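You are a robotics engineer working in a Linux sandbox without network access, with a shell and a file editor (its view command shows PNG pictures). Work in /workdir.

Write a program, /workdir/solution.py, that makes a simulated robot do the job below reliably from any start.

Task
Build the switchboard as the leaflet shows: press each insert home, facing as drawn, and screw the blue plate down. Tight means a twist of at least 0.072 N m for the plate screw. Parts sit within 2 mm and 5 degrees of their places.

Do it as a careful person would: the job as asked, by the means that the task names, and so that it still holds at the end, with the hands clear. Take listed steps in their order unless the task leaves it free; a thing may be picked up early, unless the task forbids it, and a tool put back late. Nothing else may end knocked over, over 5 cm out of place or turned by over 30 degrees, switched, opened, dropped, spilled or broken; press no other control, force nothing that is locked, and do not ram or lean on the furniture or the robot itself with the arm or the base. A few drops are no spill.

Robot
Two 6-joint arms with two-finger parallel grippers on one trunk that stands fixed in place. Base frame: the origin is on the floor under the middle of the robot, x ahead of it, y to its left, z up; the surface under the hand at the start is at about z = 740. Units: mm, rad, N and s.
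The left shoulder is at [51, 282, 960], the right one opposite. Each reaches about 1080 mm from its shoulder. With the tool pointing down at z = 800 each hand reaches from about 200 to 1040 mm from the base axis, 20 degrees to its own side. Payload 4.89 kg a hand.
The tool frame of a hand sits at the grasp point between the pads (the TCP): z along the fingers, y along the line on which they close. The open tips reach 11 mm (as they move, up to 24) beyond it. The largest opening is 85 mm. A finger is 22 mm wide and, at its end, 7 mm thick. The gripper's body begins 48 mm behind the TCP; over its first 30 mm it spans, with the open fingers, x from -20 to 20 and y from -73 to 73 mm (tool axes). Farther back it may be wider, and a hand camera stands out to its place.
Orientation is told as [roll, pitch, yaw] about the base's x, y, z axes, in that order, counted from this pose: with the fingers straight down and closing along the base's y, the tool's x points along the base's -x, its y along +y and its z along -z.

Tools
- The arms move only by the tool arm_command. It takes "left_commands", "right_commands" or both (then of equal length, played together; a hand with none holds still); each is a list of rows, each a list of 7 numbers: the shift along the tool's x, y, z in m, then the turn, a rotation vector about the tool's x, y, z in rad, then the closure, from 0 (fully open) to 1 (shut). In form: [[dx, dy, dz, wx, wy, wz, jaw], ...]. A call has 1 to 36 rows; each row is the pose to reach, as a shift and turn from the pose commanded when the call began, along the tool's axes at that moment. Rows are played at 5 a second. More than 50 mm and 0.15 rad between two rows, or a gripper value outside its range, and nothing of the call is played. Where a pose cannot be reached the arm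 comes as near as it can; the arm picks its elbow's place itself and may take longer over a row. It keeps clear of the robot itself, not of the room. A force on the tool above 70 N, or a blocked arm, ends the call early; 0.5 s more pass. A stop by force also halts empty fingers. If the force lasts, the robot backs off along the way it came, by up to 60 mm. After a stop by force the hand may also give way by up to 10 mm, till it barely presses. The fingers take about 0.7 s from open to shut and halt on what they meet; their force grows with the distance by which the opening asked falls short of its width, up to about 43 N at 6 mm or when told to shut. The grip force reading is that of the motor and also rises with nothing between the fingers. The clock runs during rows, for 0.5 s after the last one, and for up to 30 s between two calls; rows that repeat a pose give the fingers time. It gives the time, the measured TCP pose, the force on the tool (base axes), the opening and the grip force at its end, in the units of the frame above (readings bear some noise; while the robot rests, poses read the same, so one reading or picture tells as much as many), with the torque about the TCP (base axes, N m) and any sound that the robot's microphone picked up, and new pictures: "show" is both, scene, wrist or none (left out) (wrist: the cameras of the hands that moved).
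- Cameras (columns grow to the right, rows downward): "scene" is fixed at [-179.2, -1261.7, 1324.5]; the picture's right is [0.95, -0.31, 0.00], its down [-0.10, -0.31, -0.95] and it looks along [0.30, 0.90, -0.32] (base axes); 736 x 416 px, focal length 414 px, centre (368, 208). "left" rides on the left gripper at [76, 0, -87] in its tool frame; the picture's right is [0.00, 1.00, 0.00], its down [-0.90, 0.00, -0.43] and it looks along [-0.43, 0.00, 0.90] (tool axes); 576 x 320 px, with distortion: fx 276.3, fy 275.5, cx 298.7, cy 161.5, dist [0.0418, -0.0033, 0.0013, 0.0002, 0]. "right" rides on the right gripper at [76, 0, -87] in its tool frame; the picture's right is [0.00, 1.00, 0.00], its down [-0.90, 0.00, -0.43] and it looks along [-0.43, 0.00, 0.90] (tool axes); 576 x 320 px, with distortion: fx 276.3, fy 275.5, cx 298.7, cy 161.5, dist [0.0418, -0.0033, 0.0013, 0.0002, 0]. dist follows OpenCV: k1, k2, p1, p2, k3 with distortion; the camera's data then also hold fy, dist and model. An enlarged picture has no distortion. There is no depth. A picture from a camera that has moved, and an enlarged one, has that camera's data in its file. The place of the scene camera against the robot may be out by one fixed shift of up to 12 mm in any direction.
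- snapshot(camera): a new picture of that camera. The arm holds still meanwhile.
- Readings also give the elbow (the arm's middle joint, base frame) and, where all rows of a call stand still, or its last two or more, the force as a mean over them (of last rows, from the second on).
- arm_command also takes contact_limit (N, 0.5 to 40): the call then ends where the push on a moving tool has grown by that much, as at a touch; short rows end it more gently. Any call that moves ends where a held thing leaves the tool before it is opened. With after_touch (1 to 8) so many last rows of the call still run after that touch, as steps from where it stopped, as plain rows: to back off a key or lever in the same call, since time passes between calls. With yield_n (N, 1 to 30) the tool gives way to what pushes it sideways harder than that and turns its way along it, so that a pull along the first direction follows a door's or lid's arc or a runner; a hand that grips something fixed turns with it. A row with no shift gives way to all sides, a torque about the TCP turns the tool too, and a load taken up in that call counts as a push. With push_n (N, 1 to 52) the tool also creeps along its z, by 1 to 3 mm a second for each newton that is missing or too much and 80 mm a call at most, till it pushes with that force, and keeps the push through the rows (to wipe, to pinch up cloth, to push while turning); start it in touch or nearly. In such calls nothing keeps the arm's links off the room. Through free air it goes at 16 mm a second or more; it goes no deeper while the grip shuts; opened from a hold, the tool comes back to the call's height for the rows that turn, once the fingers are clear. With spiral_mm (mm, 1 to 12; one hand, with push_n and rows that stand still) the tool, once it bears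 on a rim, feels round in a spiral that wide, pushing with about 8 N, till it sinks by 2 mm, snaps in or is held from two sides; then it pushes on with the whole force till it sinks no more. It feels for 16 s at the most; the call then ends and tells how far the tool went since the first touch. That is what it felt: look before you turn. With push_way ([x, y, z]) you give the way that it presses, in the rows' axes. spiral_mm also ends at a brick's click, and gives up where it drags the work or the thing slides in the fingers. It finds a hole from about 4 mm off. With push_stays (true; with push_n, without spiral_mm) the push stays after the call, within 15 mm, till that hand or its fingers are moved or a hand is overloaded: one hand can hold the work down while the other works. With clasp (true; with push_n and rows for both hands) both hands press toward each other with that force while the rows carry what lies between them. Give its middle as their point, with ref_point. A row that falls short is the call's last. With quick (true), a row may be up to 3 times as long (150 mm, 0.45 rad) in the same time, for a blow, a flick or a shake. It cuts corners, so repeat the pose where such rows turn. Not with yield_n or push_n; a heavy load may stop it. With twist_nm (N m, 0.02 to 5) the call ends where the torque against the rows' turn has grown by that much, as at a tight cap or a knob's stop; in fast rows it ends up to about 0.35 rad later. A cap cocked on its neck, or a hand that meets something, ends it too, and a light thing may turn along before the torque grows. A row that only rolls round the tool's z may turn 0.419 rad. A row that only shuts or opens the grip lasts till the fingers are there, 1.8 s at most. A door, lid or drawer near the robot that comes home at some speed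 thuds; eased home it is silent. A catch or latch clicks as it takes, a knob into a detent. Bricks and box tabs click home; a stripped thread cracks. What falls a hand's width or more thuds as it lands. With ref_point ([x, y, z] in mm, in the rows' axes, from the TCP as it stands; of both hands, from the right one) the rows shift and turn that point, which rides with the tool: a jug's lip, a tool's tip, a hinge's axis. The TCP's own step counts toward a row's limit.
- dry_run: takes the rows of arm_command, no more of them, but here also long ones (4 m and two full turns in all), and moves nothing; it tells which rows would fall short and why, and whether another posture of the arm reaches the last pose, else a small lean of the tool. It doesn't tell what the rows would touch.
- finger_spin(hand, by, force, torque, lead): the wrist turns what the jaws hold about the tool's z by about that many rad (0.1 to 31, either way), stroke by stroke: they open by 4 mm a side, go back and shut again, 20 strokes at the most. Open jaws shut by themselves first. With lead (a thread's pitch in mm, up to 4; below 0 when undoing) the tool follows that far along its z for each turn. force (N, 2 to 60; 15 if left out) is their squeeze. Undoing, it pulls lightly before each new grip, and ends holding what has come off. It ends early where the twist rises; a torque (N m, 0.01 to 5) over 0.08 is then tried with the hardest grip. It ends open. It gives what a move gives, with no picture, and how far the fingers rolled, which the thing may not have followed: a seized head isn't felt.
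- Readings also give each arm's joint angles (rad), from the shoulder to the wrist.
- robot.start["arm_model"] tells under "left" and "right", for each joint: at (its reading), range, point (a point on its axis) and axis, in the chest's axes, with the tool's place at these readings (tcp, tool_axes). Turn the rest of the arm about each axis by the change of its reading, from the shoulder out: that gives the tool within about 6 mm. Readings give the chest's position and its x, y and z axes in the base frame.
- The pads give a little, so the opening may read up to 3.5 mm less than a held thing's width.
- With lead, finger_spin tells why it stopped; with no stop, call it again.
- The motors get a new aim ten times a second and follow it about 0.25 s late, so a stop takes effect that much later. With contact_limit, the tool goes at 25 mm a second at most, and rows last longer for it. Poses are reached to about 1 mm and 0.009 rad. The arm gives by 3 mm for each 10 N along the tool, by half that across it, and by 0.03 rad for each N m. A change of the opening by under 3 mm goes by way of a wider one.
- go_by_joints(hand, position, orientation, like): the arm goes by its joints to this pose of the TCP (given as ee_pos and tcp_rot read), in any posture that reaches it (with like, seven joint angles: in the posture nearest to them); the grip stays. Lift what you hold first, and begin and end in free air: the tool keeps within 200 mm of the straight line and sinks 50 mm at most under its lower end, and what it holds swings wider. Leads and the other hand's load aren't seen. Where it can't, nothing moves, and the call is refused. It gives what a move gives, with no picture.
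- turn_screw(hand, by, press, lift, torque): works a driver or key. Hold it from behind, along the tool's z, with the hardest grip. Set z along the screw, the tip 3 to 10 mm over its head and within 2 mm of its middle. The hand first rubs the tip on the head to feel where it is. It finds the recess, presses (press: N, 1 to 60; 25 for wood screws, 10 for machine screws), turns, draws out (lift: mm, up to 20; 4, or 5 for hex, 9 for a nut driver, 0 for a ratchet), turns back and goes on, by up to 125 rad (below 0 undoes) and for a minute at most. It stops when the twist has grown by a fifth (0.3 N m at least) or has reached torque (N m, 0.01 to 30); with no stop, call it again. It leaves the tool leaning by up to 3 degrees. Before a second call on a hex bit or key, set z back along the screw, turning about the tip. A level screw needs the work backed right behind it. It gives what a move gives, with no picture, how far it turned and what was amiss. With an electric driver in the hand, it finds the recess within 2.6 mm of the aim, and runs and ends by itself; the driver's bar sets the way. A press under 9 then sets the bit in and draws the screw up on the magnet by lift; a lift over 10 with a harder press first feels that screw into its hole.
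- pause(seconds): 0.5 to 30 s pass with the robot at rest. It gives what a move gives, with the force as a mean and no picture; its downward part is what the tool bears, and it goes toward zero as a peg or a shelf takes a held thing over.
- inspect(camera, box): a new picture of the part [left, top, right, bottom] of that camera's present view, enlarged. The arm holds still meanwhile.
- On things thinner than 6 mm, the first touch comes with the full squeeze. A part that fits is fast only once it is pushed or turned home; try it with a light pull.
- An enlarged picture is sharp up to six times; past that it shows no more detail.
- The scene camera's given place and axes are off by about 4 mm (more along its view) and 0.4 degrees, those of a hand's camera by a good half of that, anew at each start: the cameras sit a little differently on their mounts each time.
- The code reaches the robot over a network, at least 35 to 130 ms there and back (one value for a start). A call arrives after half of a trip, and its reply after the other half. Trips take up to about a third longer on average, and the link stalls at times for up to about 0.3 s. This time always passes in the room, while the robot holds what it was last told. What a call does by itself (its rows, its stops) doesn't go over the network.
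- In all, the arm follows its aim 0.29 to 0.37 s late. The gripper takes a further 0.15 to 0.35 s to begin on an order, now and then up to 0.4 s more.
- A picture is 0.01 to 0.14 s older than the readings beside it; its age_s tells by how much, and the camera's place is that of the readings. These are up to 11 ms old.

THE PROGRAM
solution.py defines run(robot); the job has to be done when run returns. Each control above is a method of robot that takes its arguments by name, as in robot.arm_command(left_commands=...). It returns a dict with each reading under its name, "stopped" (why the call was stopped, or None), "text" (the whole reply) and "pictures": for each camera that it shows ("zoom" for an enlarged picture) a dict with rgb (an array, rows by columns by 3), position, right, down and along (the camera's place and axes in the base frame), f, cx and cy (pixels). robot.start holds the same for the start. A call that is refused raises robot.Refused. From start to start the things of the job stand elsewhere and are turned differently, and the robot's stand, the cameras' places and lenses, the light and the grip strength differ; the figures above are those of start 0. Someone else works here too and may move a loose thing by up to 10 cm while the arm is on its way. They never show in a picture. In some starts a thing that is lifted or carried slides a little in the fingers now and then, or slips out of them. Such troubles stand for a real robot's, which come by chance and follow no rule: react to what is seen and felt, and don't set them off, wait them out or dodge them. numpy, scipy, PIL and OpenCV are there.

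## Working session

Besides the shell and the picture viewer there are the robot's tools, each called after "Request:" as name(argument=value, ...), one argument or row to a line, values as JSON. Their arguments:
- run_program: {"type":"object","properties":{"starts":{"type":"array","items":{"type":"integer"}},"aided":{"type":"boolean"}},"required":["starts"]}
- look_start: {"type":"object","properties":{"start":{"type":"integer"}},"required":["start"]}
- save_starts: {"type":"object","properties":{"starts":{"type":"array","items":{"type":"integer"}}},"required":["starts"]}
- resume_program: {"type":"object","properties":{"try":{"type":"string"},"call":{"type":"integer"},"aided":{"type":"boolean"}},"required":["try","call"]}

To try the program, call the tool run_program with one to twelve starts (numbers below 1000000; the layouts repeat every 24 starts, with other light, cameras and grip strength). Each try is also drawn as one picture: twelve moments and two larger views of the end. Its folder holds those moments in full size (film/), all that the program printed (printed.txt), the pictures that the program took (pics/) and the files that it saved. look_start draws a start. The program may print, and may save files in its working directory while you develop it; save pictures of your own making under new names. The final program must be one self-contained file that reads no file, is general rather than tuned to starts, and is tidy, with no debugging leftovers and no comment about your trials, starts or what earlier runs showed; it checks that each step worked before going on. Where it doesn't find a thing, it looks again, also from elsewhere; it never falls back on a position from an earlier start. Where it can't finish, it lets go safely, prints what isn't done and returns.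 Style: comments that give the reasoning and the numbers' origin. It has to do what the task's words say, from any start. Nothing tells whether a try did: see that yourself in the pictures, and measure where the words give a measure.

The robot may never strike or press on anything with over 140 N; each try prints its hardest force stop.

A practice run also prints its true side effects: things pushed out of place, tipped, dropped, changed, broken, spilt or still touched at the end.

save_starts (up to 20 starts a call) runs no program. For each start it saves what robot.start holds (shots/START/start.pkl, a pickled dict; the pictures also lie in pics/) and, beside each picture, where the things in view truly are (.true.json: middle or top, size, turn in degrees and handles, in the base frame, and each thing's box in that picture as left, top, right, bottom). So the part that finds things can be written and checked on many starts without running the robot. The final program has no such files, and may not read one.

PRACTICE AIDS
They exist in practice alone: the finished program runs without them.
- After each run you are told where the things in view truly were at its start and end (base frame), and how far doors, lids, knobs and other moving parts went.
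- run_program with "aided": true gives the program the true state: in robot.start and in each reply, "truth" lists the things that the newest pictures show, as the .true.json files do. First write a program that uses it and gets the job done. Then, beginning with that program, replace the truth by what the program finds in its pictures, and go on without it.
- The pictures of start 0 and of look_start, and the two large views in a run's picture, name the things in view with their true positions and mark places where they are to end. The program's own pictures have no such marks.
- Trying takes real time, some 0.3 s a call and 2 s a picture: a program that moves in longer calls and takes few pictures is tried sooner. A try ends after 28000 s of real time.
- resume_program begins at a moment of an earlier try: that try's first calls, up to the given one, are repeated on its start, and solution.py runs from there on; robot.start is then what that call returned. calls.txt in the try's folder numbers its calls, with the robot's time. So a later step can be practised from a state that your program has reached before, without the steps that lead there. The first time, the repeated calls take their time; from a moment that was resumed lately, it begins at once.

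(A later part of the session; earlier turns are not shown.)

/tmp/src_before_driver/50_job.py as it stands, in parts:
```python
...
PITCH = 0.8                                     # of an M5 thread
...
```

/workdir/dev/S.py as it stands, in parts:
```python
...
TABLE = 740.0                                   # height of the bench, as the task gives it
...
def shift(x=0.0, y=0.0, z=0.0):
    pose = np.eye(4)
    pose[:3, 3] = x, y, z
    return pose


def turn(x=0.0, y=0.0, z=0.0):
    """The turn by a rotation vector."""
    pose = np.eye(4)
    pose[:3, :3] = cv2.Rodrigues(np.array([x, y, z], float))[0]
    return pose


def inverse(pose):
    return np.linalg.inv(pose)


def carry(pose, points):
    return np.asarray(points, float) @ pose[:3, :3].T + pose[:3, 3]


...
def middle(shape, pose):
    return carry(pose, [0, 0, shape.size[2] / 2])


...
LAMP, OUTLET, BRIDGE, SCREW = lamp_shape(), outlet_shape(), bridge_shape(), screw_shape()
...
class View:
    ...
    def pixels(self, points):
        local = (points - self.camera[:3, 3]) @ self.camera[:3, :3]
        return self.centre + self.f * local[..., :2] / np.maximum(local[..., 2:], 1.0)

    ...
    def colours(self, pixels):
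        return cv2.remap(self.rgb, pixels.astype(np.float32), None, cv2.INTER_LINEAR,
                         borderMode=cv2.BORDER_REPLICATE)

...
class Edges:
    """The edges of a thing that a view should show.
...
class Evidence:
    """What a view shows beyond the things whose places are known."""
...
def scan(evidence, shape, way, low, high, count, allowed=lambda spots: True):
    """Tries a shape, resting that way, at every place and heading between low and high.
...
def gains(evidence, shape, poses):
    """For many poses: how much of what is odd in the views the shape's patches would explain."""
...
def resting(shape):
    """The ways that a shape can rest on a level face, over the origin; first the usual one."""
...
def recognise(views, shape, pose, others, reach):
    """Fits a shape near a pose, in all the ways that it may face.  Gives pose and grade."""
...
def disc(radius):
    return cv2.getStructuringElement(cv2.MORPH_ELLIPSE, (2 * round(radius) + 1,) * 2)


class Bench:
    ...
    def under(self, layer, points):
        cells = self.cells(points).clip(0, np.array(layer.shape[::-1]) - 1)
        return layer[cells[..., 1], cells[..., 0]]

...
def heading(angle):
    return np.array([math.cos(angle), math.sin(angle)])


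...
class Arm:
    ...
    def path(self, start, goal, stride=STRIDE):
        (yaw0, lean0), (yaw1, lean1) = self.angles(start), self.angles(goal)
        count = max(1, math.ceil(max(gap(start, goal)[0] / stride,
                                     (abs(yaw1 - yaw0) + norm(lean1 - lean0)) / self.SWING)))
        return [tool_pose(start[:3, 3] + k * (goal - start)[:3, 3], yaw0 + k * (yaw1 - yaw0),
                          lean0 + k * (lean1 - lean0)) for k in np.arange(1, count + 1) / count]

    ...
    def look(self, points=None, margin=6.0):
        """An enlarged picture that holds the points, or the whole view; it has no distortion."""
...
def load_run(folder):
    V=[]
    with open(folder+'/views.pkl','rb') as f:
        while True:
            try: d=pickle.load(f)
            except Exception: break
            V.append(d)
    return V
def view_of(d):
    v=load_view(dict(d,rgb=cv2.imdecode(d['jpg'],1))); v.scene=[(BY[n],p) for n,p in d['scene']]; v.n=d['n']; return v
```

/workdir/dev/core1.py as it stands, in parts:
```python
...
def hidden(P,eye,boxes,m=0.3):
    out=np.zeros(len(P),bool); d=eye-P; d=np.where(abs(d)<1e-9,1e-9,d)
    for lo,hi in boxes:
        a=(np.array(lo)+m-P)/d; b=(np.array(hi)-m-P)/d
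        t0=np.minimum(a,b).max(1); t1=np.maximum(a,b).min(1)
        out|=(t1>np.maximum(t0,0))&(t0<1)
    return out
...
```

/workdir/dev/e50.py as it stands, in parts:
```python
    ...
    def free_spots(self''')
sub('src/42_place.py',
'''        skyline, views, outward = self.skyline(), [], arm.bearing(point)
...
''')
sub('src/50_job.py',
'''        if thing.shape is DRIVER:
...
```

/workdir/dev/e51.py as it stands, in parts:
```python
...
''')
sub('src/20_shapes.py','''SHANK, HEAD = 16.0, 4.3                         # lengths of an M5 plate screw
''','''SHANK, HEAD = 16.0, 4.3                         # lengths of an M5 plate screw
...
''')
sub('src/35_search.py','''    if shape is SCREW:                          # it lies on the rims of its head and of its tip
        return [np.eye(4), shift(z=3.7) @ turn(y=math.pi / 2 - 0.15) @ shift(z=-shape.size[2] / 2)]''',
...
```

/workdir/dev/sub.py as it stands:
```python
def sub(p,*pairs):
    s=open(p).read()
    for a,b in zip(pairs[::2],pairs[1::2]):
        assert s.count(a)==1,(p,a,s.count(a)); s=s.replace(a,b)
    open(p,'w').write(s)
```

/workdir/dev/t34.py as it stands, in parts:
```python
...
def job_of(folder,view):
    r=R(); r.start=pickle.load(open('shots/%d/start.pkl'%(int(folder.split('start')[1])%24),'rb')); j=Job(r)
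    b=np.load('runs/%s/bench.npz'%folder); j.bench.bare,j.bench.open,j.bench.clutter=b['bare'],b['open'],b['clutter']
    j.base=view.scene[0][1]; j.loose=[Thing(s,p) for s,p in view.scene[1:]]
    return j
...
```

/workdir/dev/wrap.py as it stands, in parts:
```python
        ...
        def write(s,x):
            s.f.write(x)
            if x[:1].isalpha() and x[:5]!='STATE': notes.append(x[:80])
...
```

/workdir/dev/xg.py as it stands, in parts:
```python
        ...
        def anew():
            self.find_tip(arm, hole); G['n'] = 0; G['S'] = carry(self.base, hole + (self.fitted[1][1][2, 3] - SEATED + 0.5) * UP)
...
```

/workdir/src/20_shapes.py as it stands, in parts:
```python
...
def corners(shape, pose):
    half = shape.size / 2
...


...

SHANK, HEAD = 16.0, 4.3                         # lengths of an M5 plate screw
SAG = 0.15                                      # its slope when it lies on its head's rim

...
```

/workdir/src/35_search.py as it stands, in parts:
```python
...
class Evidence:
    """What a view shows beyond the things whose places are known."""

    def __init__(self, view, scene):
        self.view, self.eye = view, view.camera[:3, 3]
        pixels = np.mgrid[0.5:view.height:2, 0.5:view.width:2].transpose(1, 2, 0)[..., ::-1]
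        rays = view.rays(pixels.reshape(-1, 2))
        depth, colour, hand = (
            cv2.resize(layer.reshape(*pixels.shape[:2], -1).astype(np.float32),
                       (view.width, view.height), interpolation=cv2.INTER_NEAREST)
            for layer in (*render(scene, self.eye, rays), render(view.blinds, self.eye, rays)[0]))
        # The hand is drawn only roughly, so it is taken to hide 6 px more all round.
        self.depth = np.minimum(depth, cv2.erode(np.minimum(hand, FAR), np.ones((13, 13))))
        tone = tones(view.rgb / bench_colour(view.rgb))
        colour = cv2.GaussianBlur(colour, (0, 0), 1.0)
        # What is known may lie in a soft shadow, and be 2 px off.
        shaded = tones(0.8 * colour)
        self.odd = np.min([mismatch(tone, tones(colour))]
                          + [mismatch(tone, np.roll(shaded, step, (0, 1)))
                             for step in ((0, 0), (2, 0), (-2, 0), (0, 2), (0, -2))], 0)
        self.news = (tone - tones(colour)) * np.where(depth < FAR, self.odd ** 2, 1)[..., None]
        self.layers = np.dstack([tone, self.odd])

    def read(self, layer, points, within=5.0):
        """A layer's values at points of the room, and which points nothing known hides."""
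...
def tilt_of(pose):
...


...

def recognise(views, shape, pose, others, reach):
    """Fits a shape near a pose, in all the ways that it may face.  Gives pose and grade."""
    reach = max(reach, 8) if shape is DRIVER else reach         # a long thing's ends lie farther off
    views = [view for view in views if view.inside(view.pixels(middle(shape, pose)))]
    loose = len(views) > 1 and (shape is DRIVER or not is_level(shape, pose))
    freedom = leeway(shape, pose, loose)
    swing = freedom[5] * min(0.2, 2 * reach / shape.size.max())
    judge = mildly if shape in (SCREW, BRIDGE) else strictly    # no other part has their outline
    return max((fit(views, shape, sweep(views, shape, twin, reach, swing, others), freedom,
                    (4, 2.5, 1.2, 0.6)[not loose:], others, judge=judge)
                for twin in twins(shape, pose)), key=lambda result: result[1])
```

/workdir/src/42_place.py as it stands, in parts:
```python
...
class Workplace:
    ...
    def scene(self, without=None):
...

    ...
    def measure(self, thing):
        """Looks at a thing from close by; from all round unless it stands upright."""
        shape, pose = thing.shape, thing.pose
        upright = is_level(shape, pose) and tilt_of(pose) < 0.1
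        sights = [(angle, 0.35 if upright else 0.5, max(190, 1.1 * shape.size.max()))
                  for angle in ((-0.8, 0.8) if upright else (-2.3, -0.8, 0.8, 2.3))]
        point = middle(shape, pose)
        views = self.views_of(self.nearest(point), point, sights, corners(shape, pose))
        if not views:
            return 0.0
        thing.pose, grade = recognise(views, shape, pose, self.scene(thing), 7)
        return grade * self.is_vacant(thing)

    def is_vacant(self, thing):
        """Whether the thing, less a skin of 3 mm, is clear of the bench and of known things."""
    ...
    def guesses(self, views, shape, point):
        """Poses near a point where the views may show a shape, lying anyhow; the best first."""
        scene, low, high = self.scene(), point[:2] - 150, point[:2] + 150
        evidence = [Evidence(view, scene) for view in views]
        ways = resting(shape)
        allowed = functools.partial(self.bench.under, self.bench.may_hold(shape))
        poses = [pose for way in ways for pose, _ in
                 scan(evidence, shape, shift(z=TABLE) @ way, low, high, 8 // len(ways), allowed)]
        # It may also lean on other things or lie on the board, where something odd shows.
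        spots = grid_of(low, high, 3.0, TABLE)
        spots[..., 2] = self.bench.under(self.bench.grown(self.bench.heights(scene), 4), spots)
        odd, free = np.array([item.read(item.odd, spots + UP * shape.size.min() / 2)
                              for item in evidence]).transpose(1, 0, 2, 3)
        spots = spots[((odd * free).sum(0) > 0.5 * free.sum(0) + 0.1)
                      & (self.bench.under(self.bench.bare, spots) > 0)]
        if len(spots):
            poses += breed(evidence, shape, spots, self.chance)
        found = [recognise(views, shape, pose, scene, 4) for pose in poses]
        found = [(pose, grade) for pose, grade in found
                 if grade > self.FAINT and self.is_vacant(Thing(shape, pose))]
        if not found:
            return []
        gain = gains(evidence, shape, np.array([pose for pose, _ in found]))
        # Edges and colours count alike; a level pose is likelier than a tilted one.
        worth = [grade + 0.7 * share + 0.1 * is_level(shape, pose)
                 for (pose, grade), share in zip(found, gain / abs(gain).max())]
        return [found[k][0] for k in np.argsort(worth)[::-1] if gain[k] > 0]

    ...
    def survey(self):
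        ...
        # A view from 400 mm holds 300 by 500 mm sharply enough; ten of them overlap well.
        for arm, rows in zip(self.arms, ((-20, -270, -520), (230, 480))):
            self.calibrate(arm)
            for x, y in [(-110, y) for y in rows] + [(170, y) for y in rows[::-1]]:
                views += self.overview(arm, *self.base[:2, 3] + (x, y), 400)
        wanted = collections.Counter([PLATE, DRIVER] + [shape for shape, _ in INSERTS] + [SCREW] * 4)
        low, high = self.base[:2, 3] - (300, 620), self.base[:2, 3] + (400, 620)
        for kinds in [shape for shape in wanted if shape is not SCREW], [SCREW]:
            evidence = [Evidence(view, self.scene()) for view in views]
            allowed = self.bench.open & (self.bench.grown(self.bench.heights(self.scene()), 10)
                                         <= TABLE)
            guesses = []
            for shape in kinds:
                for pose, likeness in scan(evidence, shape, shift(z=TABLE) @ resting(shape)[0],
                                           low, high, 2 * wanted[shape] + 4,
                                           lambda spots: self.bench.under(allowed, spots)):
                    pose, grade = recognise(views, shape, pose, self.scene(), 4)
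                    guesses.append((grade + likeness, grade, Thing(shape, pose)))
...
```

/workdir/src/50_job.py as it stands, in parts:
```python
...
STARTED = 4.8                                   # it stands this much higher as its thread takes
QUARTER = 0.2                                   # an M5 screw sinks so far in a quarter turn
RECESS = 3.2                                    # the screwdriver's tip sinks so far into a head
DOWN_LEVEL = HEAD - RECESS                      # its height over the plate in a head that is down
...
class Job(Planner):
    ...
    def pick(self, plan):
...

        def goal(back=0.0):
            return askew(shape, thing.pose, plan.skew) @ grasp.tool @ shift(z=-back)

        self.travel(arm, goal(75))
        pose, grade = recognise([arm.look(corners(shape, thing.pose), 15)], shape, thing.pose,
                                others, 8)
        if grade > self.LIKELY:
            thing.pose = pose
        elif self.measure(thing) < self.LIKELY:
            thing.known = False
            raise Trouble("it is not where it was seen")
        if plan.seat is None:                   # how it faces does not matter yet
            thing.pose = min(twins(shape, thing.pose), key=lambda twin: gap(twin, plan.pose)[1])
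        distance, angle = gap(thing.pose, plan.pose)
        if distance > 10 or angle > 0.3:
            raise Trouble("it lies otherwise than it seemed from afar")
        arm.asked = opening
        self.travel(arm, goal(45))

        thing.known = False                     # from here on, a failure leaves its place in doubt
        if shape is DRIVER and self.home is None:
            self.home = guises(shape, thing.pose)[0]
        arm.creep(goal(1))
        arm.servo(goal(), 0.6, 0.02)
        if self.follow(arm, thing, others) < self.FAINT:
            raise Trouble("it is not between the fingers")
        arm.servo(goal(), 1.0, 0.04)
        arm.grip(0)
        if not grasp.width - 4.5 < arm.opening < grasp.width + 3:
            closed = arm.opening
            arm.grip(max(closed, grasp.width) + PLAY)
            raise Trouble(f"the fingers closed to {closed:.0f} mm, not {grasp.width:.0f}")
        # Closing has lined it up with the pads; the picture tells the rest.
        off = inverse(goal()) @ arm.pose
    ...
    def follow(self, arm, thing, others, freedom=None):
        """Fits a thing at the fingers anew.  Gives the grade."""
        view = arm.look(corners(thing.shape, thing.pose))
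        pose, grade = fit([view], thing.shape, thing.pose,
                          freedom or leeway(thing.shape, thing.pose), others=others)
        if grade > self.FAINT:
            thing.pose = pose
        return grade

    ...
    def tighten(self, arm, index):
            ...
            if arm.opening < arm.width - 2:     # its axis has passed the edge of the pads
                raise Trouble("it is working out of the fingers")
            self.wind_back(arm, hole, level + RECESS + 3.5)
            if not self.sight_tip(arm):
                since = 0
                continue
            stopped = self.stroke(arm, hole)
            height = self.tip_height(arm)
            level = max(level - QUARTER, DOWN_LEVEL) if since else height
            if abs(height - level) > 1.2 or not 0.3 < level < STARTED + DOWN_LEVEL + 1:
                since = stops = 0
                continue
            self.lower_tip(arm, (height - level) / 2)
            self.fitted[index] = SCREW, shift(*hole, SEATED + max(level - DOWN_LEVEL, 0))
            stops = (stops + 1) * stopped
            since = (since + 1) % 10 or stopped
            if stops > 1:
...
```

View /tmp/a.png

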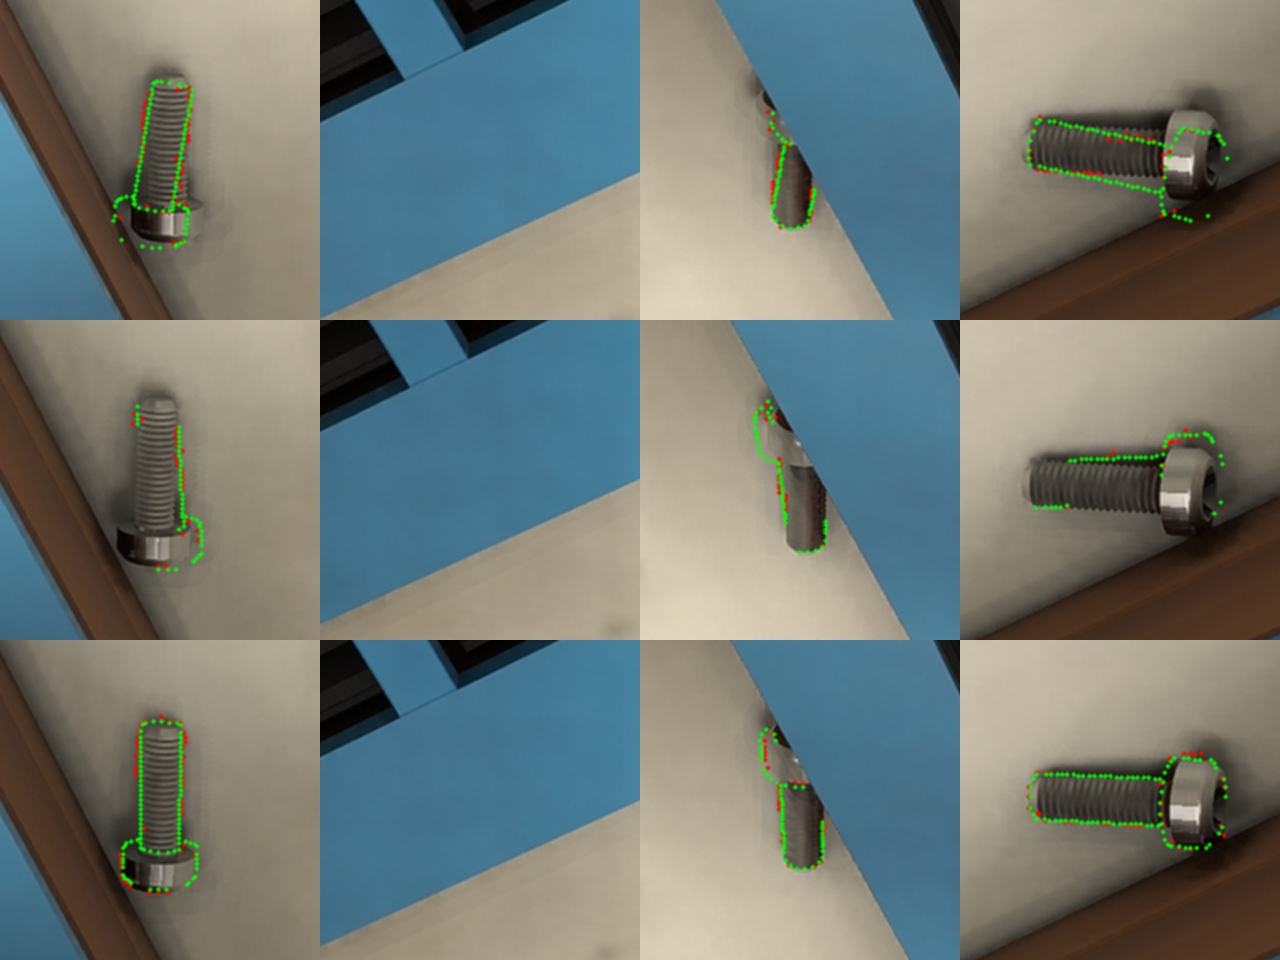

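```bash
cd /workdir; cat > dev/t45.py <<'E'
import sys,re; sys.path.insert(0,'dev')
from t34 import *
for s,ns,p in (8,[33,34,35],(773,-248)),(8,[49,50,51],(767,-201)),(10,[33,34,35],(823,-44)),(1,[41,42,43],(709,-206)):
    V=load_run('runs/035_start%d'%s); W=[view_of(V[n]) for n in ns]; j=job_of('035_start%d'%s,W[0]); sc=W[-1].scene
    ev=[Evidence(v,sc) for v in W]; p=np.array(p,float); print(s)
    for way in resting(SCREW):
        for pose,l in scan(ev,SCREW,shift(z=TABLE)@way,p-150,p+150,5,lambda q:j.bench.under(j.bench.open,q)):
            q,g=recognise(W,SCREW,pose,sc,4); print('   ',middle(SCREW,q).round(),'l%.2f g%.2f gain %.0f'%(l,g,gains(ev,SCREW,q[None])[0]))
def thread(v,pose):
    eye=carry(inverse(pose),v.camera[:3,3]); a=math.atan2(eye[1],eye[0]); z=np.arange(1.5,14.5,0.1)
    pts=np.array([[[2.3*math.cos(a+d),2.3*math.sin(a+d),k] for k in z] for d in np.linspace(-.5,.5,7)])
    g=v.colours(v.pixels(carry(pose,pts))).mean(2); g=g-gaussian_filter1d(g,6,axis=1)
    F=[abs((g*np.hanning(len(z))*np.exp(2j*math.pi*z/P)).mean(1)).mean()*4 for P in (0.6,0.65,0.7,0.75,0.8,0.85,0.9,1.0,1.1,1.25)]
    return np.array(F)
C=pickle.load(open('/tmp/screws.pkl','rb'))
for s,ns,p,D in C:
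    if p[4]>1 and (ns[0] in(52,69,132) and s==8 or s!=8 and p[5]>0.45):
        pose=shift(*p[:3])@turn(z=math.radians(p[3]))@turn(y=math.radians(p[4])); R=[thread(view_of(d),pose) for d in D]
        print(s,ns[0],p[5],max(R,key=lambda r:r.max()).round(1),[r[3:6].max().round(1) for r in R])
E
python3 dev/t45.py | sed 's/np.float64//g'
```

```text
8
    [ 791. -265.  750.] l0.55 g0.76 gain -55
    [ 764. -295.  750.] l0.54 g0.35 gain -176
    [ 765. -268.  750.] l0.54 g0.29 gain -184
    [ 761. -152.  750.] l0.54 g0.41 gain -182
    [ 761. -132.  750.] l0.53 g0.35 gain -155
    [ 767. -201.  744.] l0.69 g0.80 gain 92
    [ 625. -315.  744.] l0.65 g0.41 gain 8
    [ 891. -364.  744.] l0.64 g0.67 gain -22
    [ 756. -290.  744.] l0.62 g0.54 gain -32
    [ 886. -347.  744.] l0.61 g0.63 gain -56
8
    [ 757. -300.  750.] l0.53 g0.35 gain -149
    [ 791. -264.  750.] l0.53 g0.68 gain -77
    [767. -76. 750.] l0.52 g0.12 gain -175
    [ 761. -160.  750.] l0.51 g0.33 gain -195
    [ 759. -244.  750.] l0.51 g0.24 gain -188
    [ 768. -201.  744.] l0.67 g0.87 gain 80
    [757. -81. 744.] l0.66 g0.76 gain -49
    [680. -61. 744.] l0.64 g0.44 gain -5
    [ 757. -139.  744.] l0.61 g0.69 gain -43
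    [ 757. -131.  744.] l0.61 g0.79 gain -40
10
    [818. -47. 750.] l0.58 g0.36 gain -108
    [ 948. -142.  750.] l0.57 g0.32 gain -144
    [ 947. -192.  750.] l0.56 g0.29 gain -161
    [ 955. -111.  750.] l0.56 g0.30 gain -85
    [889.  31. 750.] l0.55 g0.41 gain -45
    [745.  -2. 744.] l0.80 g0.61 gain -27
    [849.  59. 744.] l0.73 g0.35 gain -51
    [ 916. -178.  744.] l0.70 g0.50 gain 78
    [890.  37. 744.] l0.69 g0.35 gain 16
    [ 882. -186.  744.] l0.68 g0.64 gain 109
1
    [ 849. -278.  750.] l0.58 g0.25 gain -129
    [ 739. -241.  750.] l0.58 g0.24 gain -111
    [ 851. -254.  750.] l0.56 g0.27 gain -176
    [856. -80. 750.] l0.55 g0.34 gain -167
    [ 670. -250.  750.] l0.53 g0.22 gain -255
    [ 656. -262.  744.] l0.65 g0.50 gain -48
    [ 857. -259.  744.] l0.62 g0.64 gain -87
    [ 632. -261.  744.] l0.62 g0.47 gain -1
    [ 664. -175.  744.] l0.61 g0.68 gain -67
    [ 665. -156.  744.] l0.61 g0.61 gain -72
8 52 0.49 [ 0.4  0.3  0.9  7.6 17.9  9.2  1.1  0.8  0.9  1.9] [(17.9), (0.1), (1.0), (6.0)]
8 69 0.57 [ 0.5  0.7  0.7  8.8 21.3 10.5  0.9  1.   1.2  1.1] [(21.3), (0.1), (0.9), (6.7)]
8 132 0.6 [ 0.3  0.2  0.8  9.2 19.8  9.8  1.6  0.9  0.6  1.4] [(19.8), (0.1), (0.9), (4.2)]
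1 70 0.46 [0.4 0.4 0.6 0.9 1.1 1.1 1.1 1.  1.  1.6] [(0.1), (1.1), (0.1), (0.1)]
1 137 0.48 [0.7 0.4 0.3 0.5 0.5 0.4 0.3 0.7 1.2 1.7] [(0.5), (0.2), (0.2), (0.2)]
1 190 0.57 [0.4 0.3 0.3 0.2 0.2 0.3 0.5 0.3 0.3 0.7] [(0.3), (0.2)]
1 194 0.6 [0.1 0.1 0.2 0.2 0.3 0.4 0.3 0.5 0.6 0.4] [(0.4)]
1 196 0.61 [0.1 0.2 0.1 0.2 0.2 0.2 0.2 0.2 0.2 0.1] [(0.2)]
1 206 0.46 [0.4 0.6 0.7 0.6 0.7 0.8 0.7 0.6 0.7 0.9] [(0.1), (0.8)]
1 433 0.49 [0.1 0.1 0.1 0.1 0.2 0.2 0.2 0.3 0.2 0.3] [(0.2), (0.2), (0.2), (0.2)]
4 202 0.47 [0.1 0.2 0.2 0.4 0.5 0.6 0.7 0.7 0.7 0.8] [(0.1), (0.6), (0.1), (0.2)]
4 252 0.48 [0.2 0.3 1.  1.3 0.3 1.7 0.6 1.7 2.2 1.2] [(1.3), (0.1), (0.1), (1.7)]
4 360 0.51 [0.1 0.1 0.1 0.1 0.2 0.1 0.1 0.2 0.3 0.3] [(0.2), (0.1), (0.2), (0.1)]
21 45 0.58 [0.2 0.2 0.2 0.4 0.3 0.2 0.2 0.2 0.3 0.4] [(0.2), (0.2), (0.4), (0.2)]
21 49 0.59 [0.1 0.1 0.2 0.3 0.4 0.2 0.2 0.2 0.3 0.2] [(0.1), (0.1), (0.4), (0.2)]
21 53 0.62 [0.1 0.2 0.2 0.3 0.3 0.2 0.2 0.2 0.2 0.2] [(0.1), (0.1), (0.3), (0.1)]
21 137 0.56 [0.1 0.1 0.1 0.3 0.4 0.2 0.2 0.4 0.3 0.2] [(0.1), (0.2), (0.4), (0.2)]
```

```bash
cd /workdir; cat > dev/e52.py <<'E'
import sys; sys.path.insert(0,'dev')
from sub import sub
sub('src/35_search.py',
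'''    """What a view shows beyond the things whose places are known."""

    def __init__(self, view, scene):
''',
'''    """What a view shows beyond the things whose places are known; if asked, only the specks."""

    def __init__(self, view, scene, specks=False):
''',
'''        self.layers = np.dstack([tone, self.odd])
''',
'''        if specks:                              # a screw is up to 25 px long; lines and rims go on
            wide, lines = cv2.dilate(self.odd, disc(2)), 0
            for angle in np.arange(16) * math.pi / 16:
                x, y = np.rint(17 * heading(angle)).astype(int).tolist()
                line = cv2.line(np.zeros((35, 35), np.uint8), (17 - x, 17 - y), (17 + x, 17 + y), 1)
                lines = np.maximum(lines, cv2.morphologyEx(wide, cv2.MORPH_OPEN, line))
            share = np.clip(1 - lines / (wide + 0.01), 0, 1)
            self.odd, self.news = self.odd * share, self.news * share[..., None]
        self.layers = np.dstack([tone, self.odd])
''',
'''def recognise(''',
'''def ripple(view, pose):
    """How plainly a screw's thread shows: by how many grey levels its shank ripples more at the
    thread's pitch than at others."""
    eye, z = carry(inverse(pose), view.camera[:3, 3]), np.arange(1.5, SHANK - 1.5, 0.1)
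    lines = [[[*2.3 * heading(math.atan2(eye[1], eye[0]) + aside), height] for height in z]
             for aside in (-0.5, -0.25, 0, 0.25, 0.5)]
    grey = view.colours(view.pixels(carry(pose, lines))).mean(2) * np.hanning(len(z))
    waves = np.exp(2j * math.pi * np.outer(z, [1, 0.75, 1.25]) / PITCH)
    own, *others = 4 * abs(grey @ waves).mean(0) / len(z)
    return own - max(others)


def recognise(''')
sub('src/20_shapes.py','''SHANK, HEAD = 16.0, 4.3                         # lengths of an M5 plate screw
''','''SHANK, HEAD, PITCH = 16.0, 4.3, 0.8             # lengths of an M5 plate screw
''')
sub('src/50_job.py','''QUARTER = 0.2                                   # an M5 screw sinks so far in a quarter turn
''','',
'''max(level - QUARTER, DOWN_LEVEL)''','''max(level - PITCH / 4, DOWN_LEVEL)''',
'''        if self.follow(arm, thing, others) < self.FAINT:
''','''        if not self.follow(arm, thing, others):
''',
'''        """Fits a thing at the fingers anew.  Gives the grade."""
        view = arm.look(corners(thing.shape, thing.pose))
''','''        """Fits a thing at the fingers anew.  Tells whether it shows, or else should be hidden."""
        view = arm.look(corners(thing.shape, thing.pose))
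        if Edges(view, thing.shape, thing.pose, others).trust.sum() < 8:
            return True
''',
'''            thing.pose = pose
        return grade

''','''            thing.pose = pose
        return grade > self.FAINT

''')
sub('src/42_place.py',
'''        thing.pose, grade = recognise(views, shape, pose, self.scene(thing), 7)
''',
'''        thing.pose, grade = recognise(views, shape, pose, self.scene(thing), 7)
        if shape is SCREW and not upright:      # any dark rim may pass for its shank
            grade += 0.3 if max(ripple(view, thing.pose) for view in views) > 1.5 else -0.3
''',
'''        evidence = [Evidence(view, scene) for view in views]
        ways''','''        evidence = [Evidence(view, scene, shape is SCREW) for view in views]
        ways''',
'''        return [found[k][0] for k in np.argsort(worth)[::-1] if gain[k] > 0]''',
'''        # A screw's head mirrors the bench, so a screw that stands explains little.
        return [found[k][0] for k in np.argsort(worth)[::-1] if gain[k] > 0 or shape is SCREW]''',
'''            evidence = [Evidence(view, self.scene()) for view in views]
            allowed''','''            evidence = [Evidence(view, self.scene(), SCREW in kinds) for view in views]
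            allowed''')
E
python3 dev/e52.py; dev/mk.sh; sed -i 's/ev=\[Evidence(v,sc) for v in W\]/ev=[Evidence(v,sc,True) for v in W]/' dev/t45.py; python3 - <<'E'
s=open('/workdir/dev/t45.py').read()
s=s[:s.index('def thread')]+'''    t0=time.time(); print('  G',[np.r_[middle(SCREW,g),tilt_of(g)].round(1) for g in j.guesses(W,SCREW,np.r_[p,TABLE])[:5]],time.time()-t0)
    cv2.imwrite('/tmp/o%d.png'%s,np.hstack([e.odd for e in ev])*255)
'''
open('/workdir/dev/t45.py','w').write(s)
E
python3 dev/t45.py; python3 -c "
import cv2,numpy as np
cv2.imwrite('/tmp/a.png',np.vstack([cv2.imread('/tmp/o%d.png'%s) for s in (8,10,1)]))"
```

```text
8
    [ 767. -201.  750.] l0.68 g0.64 gain -125
    [ 791. -264.  750.] l0.50 g0.77 gain -64
    [ 761. -119.  750.] l0.47 g0.40 gain -138
    [ 761. -211.  750.] l0.44 g0.44 gain -210
    [ 761. -168.  750.] l0.42 g0.48 gain -213
    [ 767. -201.  744.] l0.87 g0.80 gain 19
    [ 767. -206.  744.] l0.52 g0.44 gain -16
    [ 769. -198.  744.] l0.46 g0.46 gain -30
    [ 797. -267.  744.] l0.41 g0.33 gain -197
    [ 758. -109.  744.] l0.37 g0.64 gain -39
  G [array([ 767.3, -201.3,  743.7,    1.4]), array([ 767.3, -201.1,  742.2,    1.5]), array([ 767.4, -200.9,  742.2,    1.4]), array([ 769. , -197.8,  741.7,    1.7]), array([ 769. , -197.8,  741.7,    1.7])] 10.832489967346191
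8
    [ 771. -195.  750.] l0.64 g0.54 gain -139
    [ 769. -208.  750.] l0.55 g0.23 gain -177
    [ 791. -264.  750.] l0.51 g0.69 gain -87
    [683. -63. 750.] l0.41 g0.43 gain -47
    [ 880. -287.  750.] l0.39 g0.37 gain -206
    [ 768. -201.  744.] l0.85 g0.87 gain 5
    [680. -61. 744.] l0.74 g0.44 gain -21
    [ 766. -207.  744.] l0.55 g0.41 gain -24
    [ 770. -197.  744.] l0.41 g0.53 gain -55
    [682. -62. 744.] l0.40 g0.63 gain -16
  G [array([ 767.6, -201.2,  743.7,    1.4]), array([679.7, -61. , 743.7,   1.4]), array([ 766.3, -206.7,  743.7,    1.4]), array([ 769.7, -196.9,  743.7,    1.4]), array([682.7, -63.1, 750.2,   0. ])] 10.550512790679932
10
    [818. -47. 750.] l0.80 g0.34 gain -200
    [867.  55. 750.] l0.62 g0.18 gain -206
    [861.  56. 750.] l0.56 g0.19 gain -215
    [ 904. -172.  750.] l0.55 g0.12 gain -194
    [ 881. -191.  750.] l0.55 g0.43 gain -95
    [ 882. -186.  744.] l0.92 g0.59 gain -69
    [744.  -3. 744.] l0.76 g0.59 gain -36
    [823. -45. 744.] l0.64 g0.50 gain -62
    [863.  53. 744.] l0.43 g0.20 gain -253
    [882.  62. 744.] l0.43 g0.28 gain -291
  G [array([744.4,  -2.9, 743.7,   1.4]), array([ 882.1, -186.1,  743.7,    1.4]), array([822.8, -44.7, 743.7,   1.4]), array([817.7, -46.9, 750.1,   0. ])] 4.553898572921753
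1
    [ 749. -222.  750.] l0.43 g0.42 gain -203
    [ 675. -114.  750.] l0.41 g0.25 gain -267
    [ 670. -220.  750.] l0.40 g0.32 gain -292
    [856. -80. 750.] l0.39 g0.34 gain -182
    [ 727. -202.  750.] l0.39 g0.24 gain -164
    [ 712. -193.  744.] l0.41 g0.52 gain -143
    [ 742. -201.  744.] l0.41 g0.56 gain -190
    [ 729. -199.  744.] l0.35 g0.46 gain -184
    [ 859. -149.  744.] l0.33 g0.59 gain -207
    [ 665. -119.  744.] l0.32 g0.66 gain -76
  G [array([ 711.7, -192.8,  743.7,    1.4]), array([ 742. , -200.8,  743.7,    1.4]), array([ 859.2, -149.3,  743.7,    1.4]), array([ 728.6, -199. ,  743.7,    1.4]), array([ 748.6, -222.3,  750.1,    0. ])] 4.937216281890869[ WARN:0@17.953] global loadsave.cpp:1063 imwrite_ Unsupported depth image for selected encoder is fallbacked to CV_8U.
```

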